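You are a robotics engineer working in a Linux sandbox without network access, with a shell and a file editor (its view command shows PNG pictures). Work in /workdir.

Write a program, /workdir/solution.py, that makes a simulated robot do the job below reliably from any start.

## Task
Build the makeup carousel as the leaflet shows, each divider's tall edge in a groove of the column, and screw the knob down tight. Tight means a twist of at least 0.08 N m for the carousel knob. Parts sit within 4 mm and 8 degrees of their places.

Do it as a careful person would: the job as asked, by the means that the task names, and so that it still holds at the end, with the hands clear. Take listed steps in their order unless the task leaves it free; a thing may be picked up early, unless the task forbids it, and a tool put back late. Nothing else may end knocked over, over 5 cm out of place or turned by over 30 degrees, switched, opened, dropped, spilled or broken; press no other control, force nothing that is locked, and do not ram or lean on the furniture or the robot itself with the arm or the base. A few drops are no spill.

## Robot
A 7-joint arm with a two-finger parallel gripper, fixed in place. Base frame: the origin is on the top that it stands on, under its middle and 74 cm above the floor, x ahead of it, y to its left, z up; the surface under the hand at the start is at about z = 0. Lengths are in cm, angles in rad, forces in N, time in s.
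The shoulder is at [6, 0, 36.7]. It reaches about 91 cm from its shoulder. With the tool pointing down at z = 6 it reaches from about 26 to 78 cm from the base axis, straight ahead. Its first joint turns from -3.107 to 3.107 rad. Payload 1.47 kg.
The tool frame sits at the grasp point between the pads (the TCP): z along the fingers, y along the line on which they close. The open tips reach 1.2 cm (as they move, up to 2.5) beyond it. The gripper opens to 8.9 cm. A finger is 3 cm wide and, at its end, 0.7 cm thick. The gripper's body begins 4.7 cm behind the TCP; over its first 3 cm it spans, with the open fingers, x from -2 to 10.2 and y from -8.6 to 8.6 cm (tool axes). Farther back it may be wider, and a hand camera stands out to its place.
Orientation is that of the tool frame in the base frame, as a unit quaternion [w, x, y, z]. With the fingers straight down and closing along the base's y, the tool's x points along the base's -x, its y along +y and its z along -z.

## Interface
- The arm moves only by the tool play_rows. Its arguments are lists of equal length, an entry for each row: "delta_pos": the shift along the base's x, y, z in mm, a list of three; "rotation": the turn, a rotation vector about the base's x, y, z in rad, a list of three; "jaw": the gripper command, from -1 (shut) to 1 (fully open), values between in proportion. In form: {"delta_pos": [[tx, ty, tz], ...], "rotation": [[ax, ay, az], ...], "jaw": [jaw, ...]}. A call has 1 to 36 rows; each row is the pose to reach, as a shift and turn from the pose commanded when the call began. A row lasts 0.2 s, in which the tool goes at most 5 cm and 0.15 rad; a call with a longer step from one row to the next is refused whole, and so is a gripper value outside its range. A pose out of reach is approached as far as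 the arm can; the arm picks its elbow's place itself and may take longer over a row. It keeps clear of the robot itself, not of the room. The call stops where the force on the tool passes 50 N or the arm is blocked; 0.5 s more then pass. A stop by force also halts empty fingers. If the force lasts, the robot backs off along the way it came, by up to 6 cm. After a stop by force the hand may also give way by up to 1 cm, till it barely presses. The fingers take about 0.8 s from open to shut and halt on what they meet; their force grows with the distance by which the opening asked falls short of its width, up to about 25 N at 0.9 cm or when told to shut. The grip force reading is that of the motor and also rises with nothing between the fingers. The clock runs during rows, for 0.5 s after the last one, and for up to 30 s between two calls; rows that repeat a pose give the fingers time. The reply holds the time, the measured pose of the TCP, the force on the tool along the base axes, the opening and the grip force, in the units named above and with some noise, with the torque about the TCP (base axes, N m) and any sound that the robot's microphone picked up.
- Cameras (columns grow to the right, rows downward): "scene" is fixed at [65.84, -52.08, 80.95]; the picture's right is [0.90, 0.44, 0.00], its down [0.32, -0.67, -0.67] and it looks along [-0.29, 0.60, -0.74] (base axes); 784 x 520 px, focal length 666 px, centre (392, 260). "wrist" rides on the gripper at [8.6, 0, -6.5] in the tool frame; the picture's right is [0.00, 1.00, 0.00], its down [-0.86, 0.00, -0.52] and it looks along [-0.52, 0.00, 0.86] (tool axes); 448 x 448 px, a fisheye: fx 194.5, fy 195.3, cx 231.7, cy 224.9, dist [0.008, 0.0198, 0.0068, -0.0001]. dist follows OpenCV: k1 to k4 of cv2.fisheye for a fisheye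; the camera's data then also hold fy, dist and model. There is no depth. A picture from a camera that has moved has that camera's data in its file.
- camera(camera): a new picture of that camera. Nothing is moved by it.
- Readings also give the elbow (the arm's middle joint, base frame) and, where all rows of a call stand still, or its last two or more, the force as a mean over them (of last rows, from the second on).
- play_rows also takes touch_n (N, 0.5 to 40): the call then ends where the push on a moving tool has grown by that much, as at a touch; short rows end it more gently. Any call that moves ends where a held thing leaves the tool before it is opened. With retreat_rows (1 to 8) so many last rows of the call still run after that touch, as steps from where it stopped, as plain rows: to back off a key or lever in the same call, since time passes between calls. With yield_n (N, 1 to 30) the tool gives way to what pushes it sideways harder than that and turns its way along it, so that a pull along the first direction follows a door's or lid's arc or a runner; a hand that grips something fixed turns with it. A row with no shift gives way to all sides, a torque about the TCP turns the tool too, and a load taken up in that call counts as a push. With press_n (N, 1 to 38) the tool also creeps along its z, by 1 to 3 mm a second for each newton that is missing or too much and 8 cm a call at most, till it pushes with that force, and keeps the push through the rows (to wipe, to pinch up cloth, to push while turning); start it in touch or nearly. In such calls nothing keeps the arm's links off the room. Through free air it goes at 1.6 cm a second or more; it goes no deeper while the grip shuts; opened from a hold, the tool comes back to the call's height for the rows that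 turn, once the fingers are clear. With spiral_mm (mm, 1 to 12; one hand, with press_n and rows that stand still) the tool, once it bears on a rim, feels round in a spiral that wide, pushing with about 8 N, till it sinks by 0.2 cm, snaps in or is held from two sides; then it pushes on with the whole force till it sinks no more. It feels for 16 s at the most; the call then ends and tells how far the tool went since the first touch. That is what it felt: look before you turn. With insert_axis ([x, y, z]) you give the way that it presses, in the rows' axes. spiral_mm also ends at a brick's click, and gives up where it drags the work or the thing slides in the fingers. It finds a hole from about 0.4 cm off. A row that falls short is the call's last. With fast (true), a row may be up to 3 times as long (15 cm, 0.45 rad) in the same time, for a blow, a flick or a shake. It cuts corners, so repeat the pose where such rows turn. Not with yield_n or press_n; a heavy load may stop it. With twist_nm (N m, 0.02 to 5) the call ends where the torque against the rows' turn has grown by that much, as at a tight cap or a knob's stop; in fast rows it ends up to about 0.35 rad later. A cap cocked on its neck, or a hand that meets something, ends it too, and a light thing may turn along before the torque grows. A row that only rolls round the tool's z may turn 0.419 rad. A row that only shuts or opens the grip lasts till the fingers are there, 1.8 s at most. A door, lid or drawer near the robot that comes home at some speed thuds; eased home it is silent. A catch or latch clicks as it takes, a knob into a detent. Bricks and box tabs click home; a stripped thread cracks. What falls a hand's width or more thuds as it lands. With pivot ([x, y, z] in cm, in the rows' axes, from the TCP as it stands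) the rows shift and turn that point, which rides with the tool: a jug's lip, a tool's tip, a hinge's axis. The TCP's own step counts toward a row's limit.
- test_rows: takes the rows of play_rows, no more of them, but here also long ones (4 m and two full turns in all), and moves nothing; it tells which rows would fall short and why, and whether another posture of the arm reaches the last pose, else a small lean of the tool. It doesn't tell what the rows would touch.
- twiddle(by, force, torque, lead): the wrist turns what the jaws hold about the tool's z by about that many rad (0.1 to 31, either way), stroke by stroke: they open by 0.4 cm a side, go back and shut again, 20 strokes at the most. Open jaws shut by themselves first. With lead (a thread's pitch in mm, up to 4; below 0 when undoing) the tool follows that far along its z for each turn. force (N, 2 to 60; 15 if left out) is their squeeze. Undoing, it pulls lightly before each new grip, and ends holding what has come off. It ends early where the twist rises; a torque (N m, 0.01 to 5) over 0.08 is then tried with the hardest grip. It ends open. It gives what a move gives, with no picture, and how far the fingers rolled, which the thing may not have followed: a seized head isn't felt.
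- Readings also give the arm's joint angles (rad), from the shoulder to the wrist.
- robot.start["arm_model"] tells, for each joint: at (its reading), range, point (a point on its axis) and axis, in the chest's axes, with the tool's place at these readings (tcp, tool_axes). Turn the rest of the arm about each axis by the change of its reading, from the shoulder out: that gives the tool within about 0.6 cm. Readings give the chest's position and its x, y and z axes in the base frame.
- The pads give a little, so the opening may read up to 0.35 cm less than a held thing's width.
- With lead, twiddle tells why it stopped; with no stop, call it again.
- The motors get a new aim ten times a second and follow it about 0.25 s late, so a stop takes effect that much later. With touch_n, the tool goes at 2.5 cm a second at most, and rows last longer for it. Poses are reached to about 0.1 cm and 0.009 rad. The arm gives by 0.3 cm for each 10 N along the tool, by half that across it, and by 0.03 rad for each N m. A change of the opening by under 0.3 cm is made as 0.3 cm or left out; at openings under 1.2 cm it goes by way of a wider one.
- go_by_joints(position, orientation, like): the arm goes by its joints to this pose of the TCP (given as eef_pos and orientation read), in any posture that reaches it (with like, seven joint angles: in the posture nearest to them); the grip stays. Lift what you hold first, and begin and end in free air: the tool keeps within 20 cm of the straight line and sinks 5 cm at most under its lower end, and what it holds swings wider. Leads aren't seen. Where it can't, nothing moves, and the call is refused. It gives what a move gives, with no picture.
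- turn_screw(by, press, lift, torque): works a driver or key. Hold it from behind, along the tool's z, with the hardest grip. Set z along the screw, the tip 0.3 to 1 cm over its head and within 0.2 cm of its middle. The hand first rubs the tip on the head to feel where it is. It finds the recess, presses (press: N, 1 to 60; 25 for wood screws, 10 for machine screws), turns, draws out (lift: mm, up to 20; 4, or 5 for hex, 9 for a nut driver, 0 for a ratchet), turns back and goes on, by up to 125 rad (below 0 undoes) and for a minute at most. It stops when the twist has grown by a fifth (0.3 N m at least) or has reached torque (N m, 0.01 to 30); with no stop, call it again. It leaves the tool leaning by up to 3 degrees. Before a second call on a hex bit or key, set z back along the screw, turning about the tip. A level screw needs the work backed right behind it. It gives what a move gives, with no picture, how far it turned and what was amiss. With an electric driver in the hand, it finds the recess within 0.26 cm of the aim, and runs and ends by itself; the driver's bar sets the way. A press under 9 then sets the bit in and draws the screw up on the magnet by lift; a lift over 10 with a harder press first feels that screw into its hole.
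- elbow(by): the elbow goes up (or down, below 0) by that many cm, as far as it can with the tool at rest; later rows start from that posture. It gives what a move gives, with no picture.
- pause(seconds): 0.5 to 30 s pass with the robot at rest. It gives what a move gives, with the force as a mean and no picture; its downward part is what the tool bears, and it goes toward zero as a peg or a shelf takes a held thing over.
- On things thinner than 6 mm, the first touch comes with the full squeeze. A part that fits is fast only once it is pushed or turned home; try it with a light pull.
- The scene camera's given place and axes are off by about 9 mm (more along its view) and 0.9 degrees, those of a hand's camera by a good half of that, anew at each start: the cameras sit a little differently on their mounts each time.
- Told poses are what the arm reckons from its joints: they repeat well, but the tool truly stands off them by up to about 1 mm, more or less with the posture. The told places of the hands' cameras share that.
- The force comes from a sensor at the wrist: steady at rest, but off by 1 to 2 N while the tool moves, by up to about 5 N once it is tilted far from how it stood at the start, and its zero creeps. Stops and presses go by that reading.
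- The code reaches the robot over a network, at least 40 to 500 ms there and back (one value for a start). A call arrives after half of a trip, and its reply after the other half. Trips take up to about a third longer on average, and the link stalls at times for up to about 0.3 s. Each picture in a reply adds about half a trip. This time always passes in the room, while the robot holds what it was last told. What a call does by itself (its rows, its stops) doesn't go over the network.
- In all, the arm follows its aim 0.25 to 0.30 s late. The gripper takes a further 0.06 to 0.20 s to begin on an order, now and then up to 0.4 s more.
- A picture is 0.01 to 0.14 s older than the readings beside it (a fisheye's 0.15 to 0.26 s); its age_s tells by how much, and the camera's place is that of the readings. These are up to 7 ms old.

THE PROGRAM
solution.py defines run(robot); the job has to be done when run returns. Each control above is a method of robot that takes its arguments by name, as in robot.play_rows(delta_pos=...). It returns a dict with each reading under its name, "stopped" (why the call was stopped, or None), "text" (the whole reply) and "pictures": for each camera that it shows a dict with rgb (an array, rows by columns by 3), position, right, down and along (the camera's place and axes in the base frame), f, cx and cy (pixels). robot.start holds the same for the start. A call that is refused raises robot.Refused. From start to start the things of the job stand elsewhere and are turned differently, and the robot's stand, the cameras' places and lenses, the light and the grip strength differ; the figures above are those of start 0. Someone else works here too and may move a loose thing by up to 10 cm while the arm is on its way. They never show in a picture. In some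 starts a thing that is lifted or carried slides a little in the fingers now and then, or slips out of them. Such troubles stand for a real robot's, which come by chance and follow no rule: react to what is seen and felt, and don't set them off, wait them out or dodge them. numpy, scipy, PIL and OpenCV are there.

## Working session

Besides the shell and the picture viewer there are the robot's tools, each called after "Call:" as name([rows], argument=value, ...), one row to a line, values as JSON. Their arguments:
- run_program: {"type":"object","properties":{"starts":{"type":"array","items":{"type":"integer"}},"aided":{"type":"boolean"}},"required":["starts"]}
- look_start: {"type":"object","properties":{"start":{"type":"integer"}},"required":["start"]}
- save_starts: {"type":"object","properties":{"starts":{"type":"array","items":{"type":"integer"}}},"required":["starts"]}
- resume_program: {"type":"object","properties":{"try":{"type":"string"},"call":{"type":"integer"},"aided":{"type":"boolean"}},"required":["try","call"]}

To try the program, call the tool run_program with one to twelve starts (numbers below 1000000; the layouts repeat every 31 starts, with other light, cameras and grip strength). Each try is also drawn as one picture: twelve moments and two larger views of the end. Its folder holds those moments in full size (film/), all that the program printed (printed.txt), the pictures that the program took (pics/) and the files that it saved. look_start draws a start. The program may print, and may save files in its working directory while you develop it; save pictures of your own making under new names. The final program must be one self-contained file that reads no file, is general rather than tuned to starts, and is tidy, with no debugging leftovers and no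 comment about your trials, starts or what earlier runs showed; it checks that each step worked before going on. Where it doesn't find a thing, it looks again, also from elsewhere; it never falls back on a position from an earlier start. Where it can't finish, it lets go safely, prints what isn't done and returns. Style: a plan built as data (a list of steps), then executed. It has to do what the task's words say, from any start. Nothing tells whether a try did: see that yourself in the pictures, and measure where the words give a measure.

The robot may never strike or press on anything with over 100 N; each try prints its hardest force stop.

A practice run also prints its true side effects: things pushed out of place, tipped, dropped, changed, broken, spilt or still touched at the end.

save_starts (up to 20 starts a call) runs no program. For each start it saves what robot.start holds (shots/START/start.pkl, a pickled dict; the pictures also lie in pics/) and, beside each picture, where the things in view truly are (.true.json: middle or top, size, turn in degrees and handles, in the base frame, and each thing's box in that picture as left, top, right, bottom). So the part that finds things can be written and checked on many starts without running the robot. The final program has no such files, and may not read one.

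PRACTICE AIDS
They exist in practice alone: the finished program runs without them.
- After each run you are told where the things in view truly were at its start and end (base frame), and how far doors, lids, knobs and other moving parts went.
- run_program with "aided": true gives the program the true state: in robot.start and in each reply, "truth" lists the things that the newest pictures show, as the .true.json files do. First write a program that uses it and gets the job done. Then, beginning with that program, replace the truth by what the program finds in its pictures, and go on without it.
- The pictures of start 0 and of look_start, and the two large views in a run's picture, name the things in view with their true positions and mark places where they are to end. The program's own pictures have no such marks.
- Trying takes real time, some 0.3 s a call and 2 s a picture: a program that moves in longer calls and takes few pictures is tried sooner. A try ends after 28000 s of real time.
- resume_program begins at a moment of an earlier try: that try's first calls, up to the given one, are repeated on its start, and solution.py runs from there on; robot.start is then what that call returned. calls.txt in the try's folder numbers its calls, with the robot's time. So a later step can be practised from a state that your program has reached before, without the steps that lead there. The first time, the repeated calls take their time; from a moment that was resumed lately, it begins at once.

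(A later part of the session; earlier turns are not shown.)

```bash
cd /workdir && ls && cat dev.py && cat vis0.py && cat solution.py
```

```text
__pycache__
dev.py
mont.py
pics
runs
shots
solution.py
src
start0
t1.py
t2.py
t3.py
tab.py
tmp
vis0.py
import numpy as np, pickle, json, glob, cv2
from scipy.spatial.transform import Rotation as Rot
def q2R(q): return Rot.from_quat([q[1],q[2],q[3],q[0]]).as_matrix()
def R2q(R):
    q=Rot.from_matrix(R).as_quat(); return [float(q[3]),float(q[0]),float(q[1]),float(q[2])]
def down(psi,tilt=0,roll=0):
    x=np.array([np.cos(psi),np.sin(psi),0]); z=np.array([0,0,-1.]); R=np.c_[x,np.cross(z,x),z]
    return R@Rot.from_rotvec([0,tilt,0]).as_matrix()@Rot.from_rotvec([roll,0,0]).as_matrix()
def truth(r):
    T={}
    for t in r['truth']: T.setdefault(t['name'].replace('carousel ','').split()[0],[]).append(t)
    return T
class X:
    def __init__(s,robot):
        s.robot=robot; s.r=robot.start; s.log=[('start',robot.start)]
    @property
    def p(s): return np.array(s.r['eef_pos'])
    @property
    def R(s): return q2R(s.r['orientation'])
    def show(s,tag=''):
        r=s.r; print(tag,r['time_s'],r['eef_pos'],r['orientation'],'F',r['wrist_force'],'M',r['moment'],'w',r['width'],r['grasp_force'],'STOP' if r['stopped'] else '', [l[:60] for l in r['text'].split('\n') if l.split(':')[0] not in ('time_s','eef_pos','orientation','wrist_force','moment','width','grasp_force','joint angles','elbow','chest position','chest axes',"joints allow a turn about the tool's z of")] or '')
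    def call(s,name,**k):
        s.r=getattr(s.robot,name)(**k); s.log.append((name,s.r)); return s.r
    def go(s,p,R,**k):
        return s.call('go_by_joints',position=[float(v) for v in p],orientation=R2q(R),**k)
    jaw=1
    def rel(s,dp,rv=(0,0,0),step=3.,jaw=None,hold=0,**k):
        if jaw is not None: s.jaw=jaw
        dp=np.array(dp,float); rv=np.array(rv,float)
        n=max(1,int(np.ceil(max(np.linalg.norm(dp)/step,np.linalg.norm(rv)/.14))))
        f=[min(1,(i+1)/n) for i in range(n+hold)]
        return s.call('play_rows',delta_pos=[(dp*10*a).tolist() for a in f],rotation=[(rv*a).tolist() for a in f],jaw=[float(s.jaw)]*len(f),**k)
    def to(s,p,R=None,**k):
        R=s.R if R is None else R
        return s.rel(np.array(p)-s.p,Rot.from_matrix(R@s.R.T).as_rotvec(),**k)
    def pic(s,tag,cam='wrist'):
        r=s.robot.camera(camera=cam); r['last']={k:v for k,v in s.r.items() if k!='pictures'}; s.log.append((tag,r)); return r
    def save(s): pickle.dump(s.log,open('log.pkl','wb'))
def load(run):
    return pickle.load(open(glob.glob(f'/workdir/runs/{int(run):03d}_*/log.pkl')[0],'rb'))
def pics(run,cam='wrist'):
    return [(t,r) for t,r in load(run) if cam in r.get('pictures',{})]
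def settle(x,pt,target,R,tol=.025,n=8):
    """bring tool-frame point pt to target (xy), orientation R"""
    x.to(np.array(target)-R@pt,R)
    for i in range(n):
        e=np.array(target)-(x.p+x.R@pt)
        if np.hypot(*e[:2])<tol: break
        d=e*(.8 if i==0 else .4)
        x.call('play_rows',delta_pos=[(d*10+[0,0,3]).tolist(),(d*10).tolist()],rotation=[[0,0,0]]*2,jaw=[float(x.jaw)]*2)
    print('settle',i,np.round(e,3))
def tru(r,*names):
    for k,v in truth(r).items():
        if k in names:
            for t in v: print('   T',k,t['centre'],t['yaw'],t['tilt'],t['foot_top_z'])
import numpy as np, cv2
from scipy.spatial.transform import Rotation as Rot
from scipy.optimize import least_squares
from scipy import ndimage
MP=np.array([8.671,-.082,-6.421]); MR=np.array([[0,-.85602,-.51696],[1,0,0],[0,-.51696,.85602]])
class View:
    def __init__(s,pic,fix=None):
        s.pic=pic; s.rgb=pic['rgb']; s.R0=np.c_[pic['right'],pic['down'],pic['along']]; s.p0=np.array(pic['position'],float)
        s.fish='dist' in pic; s.set(np.zeros(6) if fix is None else fix)
        s.tR=s.R0@MR.T; s.tp=s.p0-s.tR@MP
        s.lin=(s.rgb/255.)**2.2
    def set(s,fix):
        s.R=s.R0@Rot.from_rotvec(fix[3:6]).as_matrix(); s.p=s.p0+s.R0@fix[:3]; return s
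    def px(s,P):
        c=(np.asarray(P,float)-s.p)@s.R; k=s.pic
        if not s.fish: return c[...,:2]/c[...,2:]*k['f']+[k['cx']-.5,k['cy']-.5]
        r=np.hypot(c[...,0],c[...,1])+1e-9; t=np.arctan2(r,c[...,2]); d=k['dist']; t2=t*t
        td=t*(1+t2*(d[0]+t2*(d[1]+t2*(d[2]+t2*d[3]))))
        return c[...,:2]*(td/r)[...,None]*[k['f'],k['fy']]+[k['cx'],k['cy']]
    def ray(s,uv):
        k=s.pic; uv=np.asarray(uv,float)
        if not s.fish:
            a=(uv-[k['cx']-.5,k['cy']-.5])/k['f']; c=np.concatenate([a,np.ones_like(a[...,:1])],-1)
            return c@s.R.T
        a=(uv-[k['cx'],k['cy']])/[k['f'],k['fy']]; td=np.linalg.norm(a,axis=-1)+1e-9; t=td.copy(); d=k['dist']
        for _ in range(12):
            t2=t*t; t=td/(1+t2*(d[0]+t2*(d[1]+t2*(d[2]+t2*d[3]))))
        c=np.concatenate([a*(np.sin(t)/td)[...,None],np.cos(t)[...,None]],-1)
        return c@s.R.T
    def on(s,uv,z):
        d=s.ray(uv); return s.p+d*((z-s.p[2])/d[...,2])[...,None]
    def ortho(s,o,ex,ey,half,res,img=None):
        a=np.arange(-half[0],half[0]+1e-6,res); b=np.arange(-half[1],half[1]+1e-6,res)
        P=np.array(o,float)+a[None,:,None]*np.array(ex,float)+b[:,None,None]*np.array(ey,float)
        uv=s.px(P).astype(np.float32)
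        return cv2.remap(s.rgb if img is None else img,uv[...,0],uv[...,1],cv2.INTER_CUBIC)
def ring(c,r,n=90):
    a=np.arange(n)*2*np.pi/n; u=np.c_[np.cos(a),np.sin(a),0*a]
    return np.array(c)+r*u,u
def edges(v,img,P,U,reach,sign=-1):
    T=np.cross(U,[0,0,1.]); uv=v.px(P); t=v.px(P+.01*T)-uv; n=t[:,::-1]*[1,-1]; n/=np.linalg.norm(n,axis=1)[:,None]
    n*=np.sign(((v.px(P+.01*U)-uv)*n).sum(1))[:,None]
    s=np.arange(-reach-1,reach+1.01,.25); q=uv[:,None]+s[None,:,None]*n[:,None]
    pr=ndimage.map_coordinates(img,[q[...,1],q[...,0]],order=3,mode='nearest')
    g=sign*ndimage.gaussian_filter1d(pr,2,axis=1,order=1)*4
    i=np.argmax(g[:,4:-4],1)+4; k=np.arange(len(P)); a,b,c=g[k,i-1],g[k,i],g[k,i+1]
    off=s[i]+.25*np.clip(.5*(a-c)/(a-2*b+c-1e-9),-1,1)
    return uv+off[:,None]*n,n,b
def fitring(v,c,r,img,free=2,sign=-1,reaches=(8,3,1.5),inner=True):
    """centre (and height, tilt) of a circle"""
    x=np.r_[c,0,0].astype(float)
    def model(x):
        P,U=ring([0,0,0],r); Q=Rot.from_rotvec([x[3],x[4],0]).as_matrix(); return P@Q.T+x[:3],U@Q.T
    for reach in reaches:
        P,U=model(x); q,n,g=edges(v,img,P,U,reach,sign)
        ok=(g>.3*np.percentile(g,70))&(np.linalg.norm(q-224,axis=1)<217)
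        if inner: ok&=((v.p-P)*U).sum(1)<0
        f=lambda y:((v.px(model(np.r_[y,x[free:]])[0])-q)*n).sum(1)[ok]+.2
        s=least_squares(f,x[:free],loss='cauchy',f_scale=.3); x[:free]=s.x
    return x,ok.sum(),np.median(np.abs(s.fun))
def dot(v,P,rad=14):
    uv=v.px(P); g=v.lin.mean(2); u0,v0=np.round(uv).astype(int)
    w=g[v0-rad:v0+rad+1,u0-rad:u0+rad+1]; bg=np.median(w); s=ndimage.gaussian_filter(w,1.2)
    lab,n=ndimage.label(w<(bg+s.min())/2); k=lab[np.unravel_index(s.argmin(),s.shape)]
    m=ndimage.binary_dilation(lab==k,iterations=2); wt=np.clip((bg-w)/(bg-s.min()),0,1)*m
    c=ndimage.center_of_mass(wt); return np.array([c[1]+u0-rad,c[0]+v0-rad]),wt.sum()
def cedges(v,P,T,reach):
    uv=v.px(P); t=v.px(P+.01*T)-uv; n=t[:,::-1]*[1,-1]; n/=np.linalg.norm(n,axis=1)[:,None]
    s=np.arange(-reach-1,reach+1.01,.25); q=uv[:,None]+s[None,:,None]*n[:,None]
    pr=np.stack([ndimage.map_coordinates(v.lin[...,c],[q[...,1],q[...,0]],order=3,mode='nearest') for c in range(3)],-1)
    g=np.linalg.norm(ndimage.gaussian_filter1d(pr,2,axis=1,order=1)*4,axis=-1)
    i=np.argmax(g[:,4:-4],1)+4; k=np.arange(len(P)); a,b,c=g[k,i-1],g[k,i],g[k,i+1]
    off=s[i]+.25*np.clip(.5*(a-c)/(a-2*b+c-1e-9),-1,1)
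    return uv+off[:,None]*n,n,b*((b>=a)&(b>=c))
def fit(v,model,x,reaches=(4,2,1.5)):
    for reach in reaches:
        q,n,g=cedges(v,*model(x),reach); ok=g>.01
        s=least_squares(lambda y:((v.px(model(y)[0])-q)*n).sum(1)[ok],x,loss='cauchy',f_scale=.3); x=s.x
    return x,np.mean(np.abs(s.fun)<.5)
def coltop(x,z=12.2,w=.23,R=2.):
    P=[];T=[]
    for k in range(3):
        a=x[2]+k*2*np.pi/3; u=np.array([np.cos(a),np.sin(a),0]); n=np.array([-u[1],u[0],0])
        for r in np.linspace(1.05,1.85,8):
            for s in (-1,1): P.append(u*r+n*s*w); T.append(u)
        for b in a+np.linspace(.2,2*np.pi/3-.2,16):
            P.append([R*np.cos(b),R*np.sin(b),0]); T.append([-np.sin(b),np.cos(b),0])
    return np.array(P)+[x[0],x[1],z],np.array(T)
import sys; sys.path.insert(0,'/workdir')
from dev import *; from vis0 import *
S=np.array([6,0,0.])
def polar(p): return np.hypot(p[0]-6,p[1]),np.arctan2(p[1],p[0]-6)
def run(robot):
    x=X(robot)
    try:
        A=View(robot.start['pictures']['scene']).on([392,260],0); r,b=polar(A); r=np.clip(r,36,50)
        A=S+[r*np.cos(b),r*np.sin(b),40]
        x.to([x.p[0],x.p[1],40]); r0,b0=polar(x.p)
        x.to(A,Rot.from_rotvec([0,0,b-b0]).as_matrix()@x.R); x.show('A')
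        for tw in (2.1,0,-2.1):
            R=down(b+tw); p=A+R[:,0]*4
            if tw>2: x.go(p,R,like=[b,0,0,2,0,1.2,-tw]); print(x.r['joint angles']); x.rel([0,0,0],hold=1)
            else: x.to(p,R,hold=2)
            x.pic('survey')
        x.pic('scene','scene')
        T={}
        for t,r in x.log:
            if 'truth' in r: T.update(truth(r))
        f=np.array(T['foot'][0]['centre'])*[1,1,0]; b=polar(f)[1]
        for tw,z,off in ((-2.1,19,7),(0,19,7),(2.1,19,7),(1,30,2),(-1,30,12)):
            R=down(b+tw); p=f+[0,0,z]-R[:,0]*off
            if tw==-2.1: x.to([p[0],p[1],40],R)
            x.to(p,R,hold=2); x.pic('cal'); x.show()
        x.rel([0,0,0],jaw=-1); x.pic('shut')
    finally: x.save()
```

```bash
cd /workdir && cat t1.py && cat tab.py && cat mont.py && ls runs && ls runs/014_start1 runs/014_start1/pics && ls shots/0 shots/0/pics
```

```text
from dev import *; from vis0 import *
V=[View(r['pictures']['wrist']) for t,r in pics(5) if t=='cal']
for gamma in (1,0):
  x=np.r_[np.zeros(6),64.1,-7.4,6.25,2.4,0]
  for it,reach in enumerate((8,4,2,1.5)):
    E=[]
    for v in V:
        v.set(x); P,U=ring([x[6],x[7],x[9]],x[8]); img=(v.lin if gamma else v.rgb/255.)[...,2]
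        q,n,g=edges(v,img,P,U,reach)
        ok=(g>.3*np.median(g))&(np.linalg.norm(q-224,axis=1)<215)&(q[:,1]<250)
        ok&=((v.p-P)*U).sum(1)<0
        E.append((q,n,ok))
    def res(x,split=False):
        P,U=ring([x[6],x[7],x[9]],x[8]); o=[(((v.set(x).px(P)-q)*n).sum(1)+x[10])[ok] for v,(q,n,ok) in zip(V,E)]
        return o if split else np.r_[np.concatenate(o),(x[9]-2.4)*100]
    s=least_squares(res,x,loss='soft_l1',f_scale=.2); x=s.x
  print(np.round(x,4),[round(float(np.std(r)),2) for r in res(x,True)])
  for v,(q,n,ok) in zip(V,E):
    v.set(x)
    f=lambda c:(((v.px(ring(c,x[8])[0])-q)*n).sum(1)+x[10])[ok]
    print('  ',np.round((least_squares(f,[x[6],x[7],2.4],loss='soft_l1',f_scale=.2).x-[x[6],x[7],2.4])*10,2),ok.sum(),end='')
  print()
  if gamma: np.save('tmp/fix0.npy',x[:6])
import json,pickle,sys,numpy as np
for s in range(40):
    try: d=pickle.load(open(f'shots/{s}/start.pkl','rb'))
    except: continue
    T={}
    for c in ('scene','wrist'):
        t=json.load(open(f'shots/{s}/pics/000_{c}.true.json'))['things']
        for x in t: T[(x['name'],tuple(x['centre']))]=x
    print(s,d['eef_pos'],np.round(d['pictures']['scene']['position']),round(d['pictures']['scene']['f']))
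    out=[]
    for (n,c),x in T.items():
        if n=='carousel divider' and any(o.startswith('div') for o in out): continue
        out.append(f"{n.replace('carousel ','')[:5]}({c[0]:.0f},{c[1]:.0f}) {x['size'][0]}x{x['size'][2]} y{x['yaw']:.0f}")
    print('   ',' | '.join(out))
import sys,cv2,numpy as np
def mont(files,cols,out,scale=1.0,labels=None):
    ims=[cv2.imread(f) if isinstance(f,str) else f for f in files]
    ims=[cv2.resize(i,None,fx=scale,fy=scale,interpolation=cv2.INTER_AREA if scale<1 else cv2.INTER_CUBIC) for i in ims]
    h=max(i.shape[0] for i in ims); w=max(i.shape[1] for i in ims)
    rows=(len(ims)+cols-1)//cols
    M=np.zeros((rows*h,cols*w,3),np.uint8)
    for k,i in enumerate(ims):
        y,x=(k//cols)*h,(k%cols)*w
        M[y:y+i.shape[0],x:x+i.shape[1]]=i
        if labels: cv2.putText(M,str(labels[k]),(x+4,y+16),0,0.55,(0,255,255),1,cv2.LINE_AA)
    cv2.imwrite(out,M)
003_start0
004_start0
005_start0
006_start0
007_start0
008_start0
009_start0
010_start0
011_start0
012_start0
013_start0
014_start1
014_start10
014_start11
014_start12
014_start2
014_start3
014_start4
014_start5
014_start6
014_start7
014_start8
014_start9
runs/014_start1:
calls.txt
film
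film.png
log.pkl
pics
printed.txt
solution.py

runs/014_start1/pics:
000_scene.json
000_scene.png
000_wrist.json
000_wrist.png
006_wrist.json
006_wrist.png
009_wrist.json
009_wrist.png
011_wrist.json
011_wrist.png
012_scene.json
012_scene.png
016_wrist.json
016_wrist.png
018_wrist.json
018_wrist.png
021_wrist.json
021_wrist.png
024_wrist.json
024_wrist.png
026_wrist.json
026_wrist.png
029_wrist.json
029_wrist.png
shots/0:
pics
start.pkl

shots/0/pics:
000_scene.json
000_scene.png
000_scene.true.json
000_wrist.json
000_wrist.png
000_wrist.true.json
```

```bash
cd /workdir && python tab.py | head -64 && cat shots/0/pics/000_scene.true.json | head -c 3000
```

```text
0 [45.22, -10.01, 31.96] [ 66. -52.  81.] 666
    foot(45,11) 15.2x14.3 y-115 | large(17,23) 19.3x2.8 y115 | groov(40,26) 3.9x10.0 y6 | divid(43,-11) 8.2x9.6 y-126 | small(64,-7) 12.5x2.4 y73 | knob(27,4) 3.0x3.3 y-142 | slott(47,-14) 15.0x2.2 y-36
1 [37.01, -22.02, 27.95] [ 28. -55. 133.] 700
    foot(48,-10) 15.2x14.3 y-140 | large(29,5) 19.3x2.8 y134 | groov(42,21) 3.9x10.0 y29 | divid(34,-26) 8.2x9.6 y-98 | small(63,-32) 12.5x2.4 y-73 | knob(27,-17) 3.0x3.3 y-5 | slott(39,-27) 15.0x2.2 y-8
2 [44.61, 29.33, 29.81] [ 34. -23.  97.] 498
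    foot(43,13) 15.2x14.3 y121 | large(24,23) 19.3x2.8 y137 | groov(32,37) 3.9x10.0 y35 | divid(36,-7) 8.2x9.6 y-156 | small(57,-1) 12.5x2.4 y42 | knob(25,5) 3.0x3.3 y-131 | leafl(59,33) 42.0x26.5 y-45
3 [20.25, -31.83, 32.88] [ 13. -30. 107.] 691
    foot(51,-14) 15.2x14.3 y-134 | large(23,-9) 19.3x2.8 y128 | groov(38,-25) 3.9x10.0 y-86 | divid(38,-37) 8.2x9.6 y-138 | small(72,-28) 12.5x2.4 y-163 | knob(55,-2) 3.0x3.3 y12 | slott(41,-40) 15.0x2.2 y-48
4 [45.09, -10.68, 33.5] [ 57. -65.  75.] 569
    foot(52,-2) 15.2x14.3 y53 | large(29,12) 19.3x2.8 y144 | groov(46,26) 3.9x10.0 y80 | divid(54,-23) 8.2x9.6 y-132 | small(66,-14) 12.5x2.4 y140 | knob(36,-5) 3.0x3.3 y-96 | slott(58,-26) 15.0x2.2 y-42 | leafl(70,12) 42.0x26.5 y-43
5 [51.74, -13.36, 27.3] [-11. -20. 104.] 654
    foot(34,-33) 15.2x14.3 y-128 | large(28,-6) 19.3x2.8 y126 | groov(50,-4) 3.9x10.0 y68 | divid(16,-40) 8.2x9.6 y164 | small(43,-57) 12.5x2.4 y10 | knob(46,-18) 3.0x3.3 y84 | leafl(64,-35) 42.0x26.5 y-89
6 [51.27, -14.91, 24.78] [ 30. -78.  72.] 712
    foot(43,1) 15.2x14.3 y-151 | large(22,9) 19.3x2.8 y135 | groov(39,26) 3.9x10.0 y-127 | divid(47,-20) 8.2x9.6 y-133 | small(31,-20) 12.5x2.4 y135 | knob(21,-9) 3.0x3.3 y59 | slott(51,-24) 15.0x2.2 y-43 | leafl(69,11) 42.0x26.5 y-46
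7 [37.29, -20.4, 29.71] [ 43. -41. 108.] 571
    foot(31,-20) 15.2x14.3 y-158 | large(38,10) 19.3x2.8 y129 | groov(34,29) 3.9x10.0 y-139 | divid(48,-5) 8.2x9.6 y-149 | small(76,-9) 12.5x2.4 y150 | knob(57,-28) 3.0x3.3 y-72 | slott(51,-10) 15.0x2.2 y-59
8 [28.63, 29.86, 33.61] [60. -3. 98.] 506
    foot(47,3) 15.2x14.3 y83 | large(24,15) 19.3x2.8 y-176 | groov(29,34) 3.9x10.0 y-142 | divid(69,16) 8.2x9.6 y-86 | small(46,30) 12.5x2.4 y30 | knob(67,5) 3.0x3.3 y69 | leafl(47,52) 42.0x26.5 y0
9 [29.69, -29.3, 24.12] [ 42. -38. 100.] 598
    foot(43,-14) 15.2x14.3 y-44 | large(29,4) 19.3x2.8 y140 | groov(50,2) 3.9x10.0 y-26 | divid(53,-24) 8.2x9.6 y-123 | small(69,-18) 12.5x2.4 y-139 | knob(23,-13) 3.0x3.3 y-15 | slott(57,-26) 15.0x2.2 y-33
10 [47.28, 13.51, 28.67] [ 39. -58.  98.] 617
    foot(34,-26) 15.2x14.3 y40 | large(43,-2) 19.3x2.8 y-131 | groov(58,-9) 3.9x10.0 y31 | divid(56,-21) 8.2x9.6 y-159 | small(75,-18) 12.5x2.4 y45 | knob(65,-40) 3.0x3.3 y150 | leafl(72,12) 42.0x26.5 y-44
11 [47.28, 22.64, 28.11] [69. 13. 95.] 522
    foot(45,30) 15.2x14.3 y-88 | large(21,23) 19.3x2.8 y178 | groov(32,44) 3.9x10.0 y88 | divid(64,28) 8.2x9.6 y-108 | small(46,47) 12.5x2.4 y-12 | knob(40,14) 3.0x3.3 y-131 | slott(68,27) 15.0x2.2 y-18
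12 [40.86, -28.64, 34.3] [ 1. 10. 99.] 600
    foot(40,2) 15.2x14.3 y140 | large(25,24) 19.3x2.8 y164 | groov(50,11) 3.9x10.0 y7 | divid(42,-16) 8.2x9.6 y-106 | small(58,-6) 12.5x2.4 y-146 | knob(44,19) 3.0x3.3 y-107 | slott(47,-17) 15.0x2.2 y-16
13 [29.59, 34.38, 24.94] [ -2.  32. 142.] 714
    foot(19,40) 15.2x14.3 y-87 | large(28,61) 19.3x2.8 y94 | groov(46,56) 3.9x10.0 y-120 | divid(23,26) 8.2x9.6 y-150 | small(45,4) 12.5x2.4 y87 | knob(36,35) 3.0x3.3 y14 | slott(26,22) 15.0x2.2 y-60 | leafl(65,37) 42.0x26.5 y-88
14 [42.13, -29.53, 34.94] [ 50. -39. 104.] 632
    foot(53,9) 15.2x14.3 y-26 | large(25,17) 19.3x2.8 y154 | groov(38,-7) 3.9x10.0 y-100 | divid(50,-14) 8.2x9.6 y-151 | small(74,-13) 12.5x2.4 y-177 | knob(58,-10) 3.0x3.3 y-32 | slott(52,-19) 15.0x2.2 y-61
15 [46.21, -23.94, 26.3] [ 19.  -2. 101.] 615
    foot(50,4) 15.2x14.3 y161 | large(26,15) 19.3x2.8 y121 | groov(47,22) 3.9x10.0 y-57 | divid(55,-20) 8.2x9.6 y-124 | small(70,-6) 12.5x2.4 y-133 | knob(36,-22) 3.0x3.3 y173 | slott(59,-23) 15.0x2.2 y-34
16 [40.66, -27.96, 26.56] [  7.   5. 103.] 695
    foot(52,5) 15.2x14.3 y-111 | large(24,13) 19.3x2.8 y147 | groov(31,29) 3.9x10.0 y-157 | divid(48,-20) 8.2x9.6 y-134 | small(73,-11) 12.5x2.4 y177 | knob(34,2) 3.0x3.3 y100 | slott(51,-24) 15.0x2.2 y-44
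17 [47.02, -25.29, 25.11] [ 16.  -1. 101.] 714
    foot(41,-0) 15.2x14.3 y-133 | large(26,12) 19.3x2.8 y142 | groov(41,23) 3.9x10.0 y42 | divid(50,-19) 8.2x9.6 y-100 | small(68,-8) 12.5x2.4 y98 | knob(50,12) 3.0x3.3 y89 | slott(55,-20) 15.0x2.2 y-10
18 [31.64, 23.24, 25.23] [ 30. -33.  99.] 572
    foot(54,1) 15.2x14.3 y42 | large(29,6) 19.3x2.8 y145 | groov(42,30) 3.9x10.0 y-101 | divid(47,-12) 8.2x9.6 y-137 | small(73,-15) 12.5x2.4 y-92 | knob(37,-13) 3.0x3.3 y27
19 [39.33, -27.67, 34.55] [ 47. -36.  99.] 480
    foot(58,-1) 15.2x14.3 y46 | large(29,8) 19.3x2.8 y157 | groov(42,22) 3.9x10.0 y125 | divid(46,-22) 8.2x9.6 y-109 | small(69,-16) 12.5x2.4 y40 | knob(43,-4) 3.0x3.3 y149 | slott(50,-23) 15.0x2.2 y-19
20 [35.76, -19.07, 30.66] [ 19.  -8. 104.] 714
    foot(53,4) 15.2x14.3 y142 | large(24,13) 19.3x2.8 y146 | groov(38,-1) 3.9x10.0 y32 | divid(53,-18) 8.2x9.6 y-125 | small(71,-12) 12.5x2.4 y-98 | knob(30,-4) 3.0x3.3 y-11 | slott(57,-21) 15.0x2.2 y-35
21 [46.73, 25.87, 30.58] [ 42. -30. 104.] 554
    foot(53,-17) 15.2x14.3 y74 | large(28,-11) 19.3x2.8 y156 | groov(43,12) 3.9x10.0 y-143 | divid(72,-8) 8.2x9.6 y-111 | small(77,6) 12.5x2.4 y-62 | knob(58,7) 3.0x3.3 y-45 | leafl(50,26) 42.0x26.5 y0
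22 [45.8, 6.59, 29.05] [ 18. -24. 137.] 714
    foot(56,-5) 15.2x14.3 y-23 | large(37,11) 19.3x2.8 y132 | groov(51,17) 3.9x10.0 y-87 | divid(66,-21) 8.2x9.6 y-171 | small(82,-18) 12.5x2.4 y-59 | knob(48,-25) 3.0x3.3 y-105 | leafl(70,20) 42.0x26.5 y-49
23 [52.23, -11.15, 25.76] [ 57. -35.  99.] 471
    foot(56,2) 15.2x14.3 y50 | large(37,14) 19.3x2.8 y135 | groov(44,34) 3.9x10.0 y-111 | divid(56,-24) 8.2x9.6 y-114 | small(40,-10) 12.5x2.4 y-32 | knob(47,24) 3.0x3.3 y42 | slott(60,-26) 15.0x2.2 y-24 | leafl(72,21) 42.0x26.5 y-45
24 [52.53, 9.49, 25.59] [ 41. -93. 101.] 714
    foot(50,7) 15.2x14.3 y-16 | large(26,16) 19.3x2.8 y144 | groov(45,28) 3.9x10.0 y-23 | divid(52,-15) 8.2x9.6 y-172 | small(69,-5) 12.5x2.4 y91 | knob(31,-7) 3.0x3.3 y131 | leafl(65,29) 42.0x26.5 y-45 | slott(53,-20) 15.0x2.2 y-82
25 [27.56, 36.24, 34.57] [85. 42. 87.] 711
    foot(36,34) 15.2x14.3 y39 | large(29,8) 19.3x2.8 y-168 | groov(29,52) 3.9x10.0 y-140 | divid(54,39) 8.2x9.6 y-22 | small(45,53) 12.5x2.4 y129 | knob(44,22) 3.0x3.3 y77 | leafl(11,55) 42.0x26.5 y45 | slott(56,43) 15.0x2.2 y68
26 [37.29, 11.85, 26.86] [ 52. -44.  99.] 588
    foot(51,-2) 15.2x14.3 y123 | large(31,11) 19.3x2.8 y135 | groov(57,11) 3.9x10.0 y155 | divid(50,-25) 8.2x9.6 y-109 | small(73,-18) 12.5x2.4 y93 | knob(40,-19) 3.0x3.3 y92 | leafl(74,16) 42.0x26.5 y-49
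27 [40.33, -15.36, 34.34] [ 45. -27.  99.] 477
    foot(45,-1) 15.2x14.3 y90 | large(27,19) 19.3x2.8 y121 | groov(58,13) 3.9x10.0 y-148 | divid(51,-20) 8.2x9.6 y-158 | small(64,-13) 12.5x2.4 y140 | knob(48,22) 3.0x3.3 y137 | slott(53,-25) 15.0x2.2 y-68
28 [-3.14, 40.33, 30.6] [ -0.  36. 104.] 714
    foot(28,53) 15.2x14.3 y70 | large(22,76) 19.3x2.8 y90 | groov(42,61) 3.9x10.0 y12 | divid(23,37) 8.2x9.6 y-166 | small(41,21) 12.5x2.4 y-167 | knob(13,62) 3.0x3.3 y-33 | slott(24,32) 15.0x2.2 y-76
29 [18.76, 36.66, 30.77] [ 36. -55. 116.] 696
    foot(42,25) 15.2x14.3 y132 | large(31,0) 19.3x2.8 y-163 | groov(28,32) 3.9x10.0 y-32 | divid(62,30) 8.2x9.6 y-48 | small(55,47) 12.5x2.4 y4 | knob(21,26) 3.0x3.3 y-115 | leafl(21,48) 42.0x26.5 y49
30 [31.43, 21.39, 24.35] [ 37. -32.  99.] 486
    foot(38,8) 15.2x14.3 y160 | large(16,22) 19.3x2.8 y134 | groov(34,39) 3.9x10.0 y57 | divid(36,-18) 8.2x9.6 y-141 | small(56,-10) 12.5x2.4 y66 | knob(46,19) 3.0x3.3 y-81 | leafl(59,28) 42.0x26.5 y-45
31 [40.67, 18.13, 32.47] [ 32. -27. 103.] 667
    foot(45,11) 15.2x14.3 y-115 | large(17,23) 19.3x2.8 y115 | groov(40,26) 3.9x10.0 y6 | divid(43,-11) 8.2x9.6 y-126 | small(64,-7) 12.5x2.4 y73 | knob(27,4) 3.0x3.3 y-142 | leafl(66,27) 42.0x26.5 y-46
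{"time_s": 0.0, "things": [{"name": "carousel foot", "centre": [45.3, 10.9, 7.1], "size": [15.2, 15.2, 14.3], "yaw": -115.0, "tilt": 0, "foot_top_z": [0.0, 14.3], "box": [402, 241, 500, 346]}, {"name": "large carousel dish", "centre": [17.2, 23.2, 1.4], "size": [19.3, 19.3, 2.8], "yaw": 115.0, "tilt": 0, "foot_top_z": [0.0, 2.8], "box": [278, 159, 347, 242]}, {"name": "grooved column", "centre": [39.9, 26.1, 5.0], "size": [3.9, 4.0, 10.0], "yaw": 6.0, "tilt": 0, "foot_top_z": [0.0, 10.0], "box": [444, 182, 473, 242]}, {"name": "carousel divider", "centre": [43.2, -11.0, 5.4], "size": [8.2, 0.4, 9.6], "yaw": -126.0, "tilt": 0, "foot_top_z": [0.6, 10.2], "box": [345, 358, 403, 425]}, {"name": "carousel divider", "centre": [47.3, -13.9, 5.4], "size": [8.2, 0.4, 9.6], "yaw": -126.0, "tilt": 0, "foot_top_z": [0.6, 10.2], "box": [363, 388, 423, 455]}, {"name": "carousel divider", "centre": [51.4, -16.8, 5.4], "size": [8.2, 0.4, 9.6], "yaw": -126.0, "tilt": 0, "foot_top_z": [0.6, 10.2], "box": [382, 420, 444, 488]}, {"name": "small carousel dish", "centre": [64.1, -7.4, 1.2], "size": [12.5, 12.5, 2.4], "yaw": 73.0, "tilt": 0, "foot_top_z": [0.0, 2.4], "box": [482, 403, 581, 499]}, {"name": "carousel knob", "centre": [26.9, 4.0, 1.7], "size": [3.0, 3.0, 3.3], "yaw": -142.0, "tilt": 0, "foot_top_z": [0.0, 3.3], "box": [315, 278, 335, 303]}, {"name": "slotted block", "centre": [47.3, -13.9, 1.1], "size": [15.0, 6.0, 2.2], "yaw": -36.0, "tilt": 0, "foot_top_z": [0.0, 2.2], "box": [355, 398, 442, 502]}]}Exception ignored on flushing sys.stdout:
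BrokenPipeError: [Errno 32] Broken pipe
```

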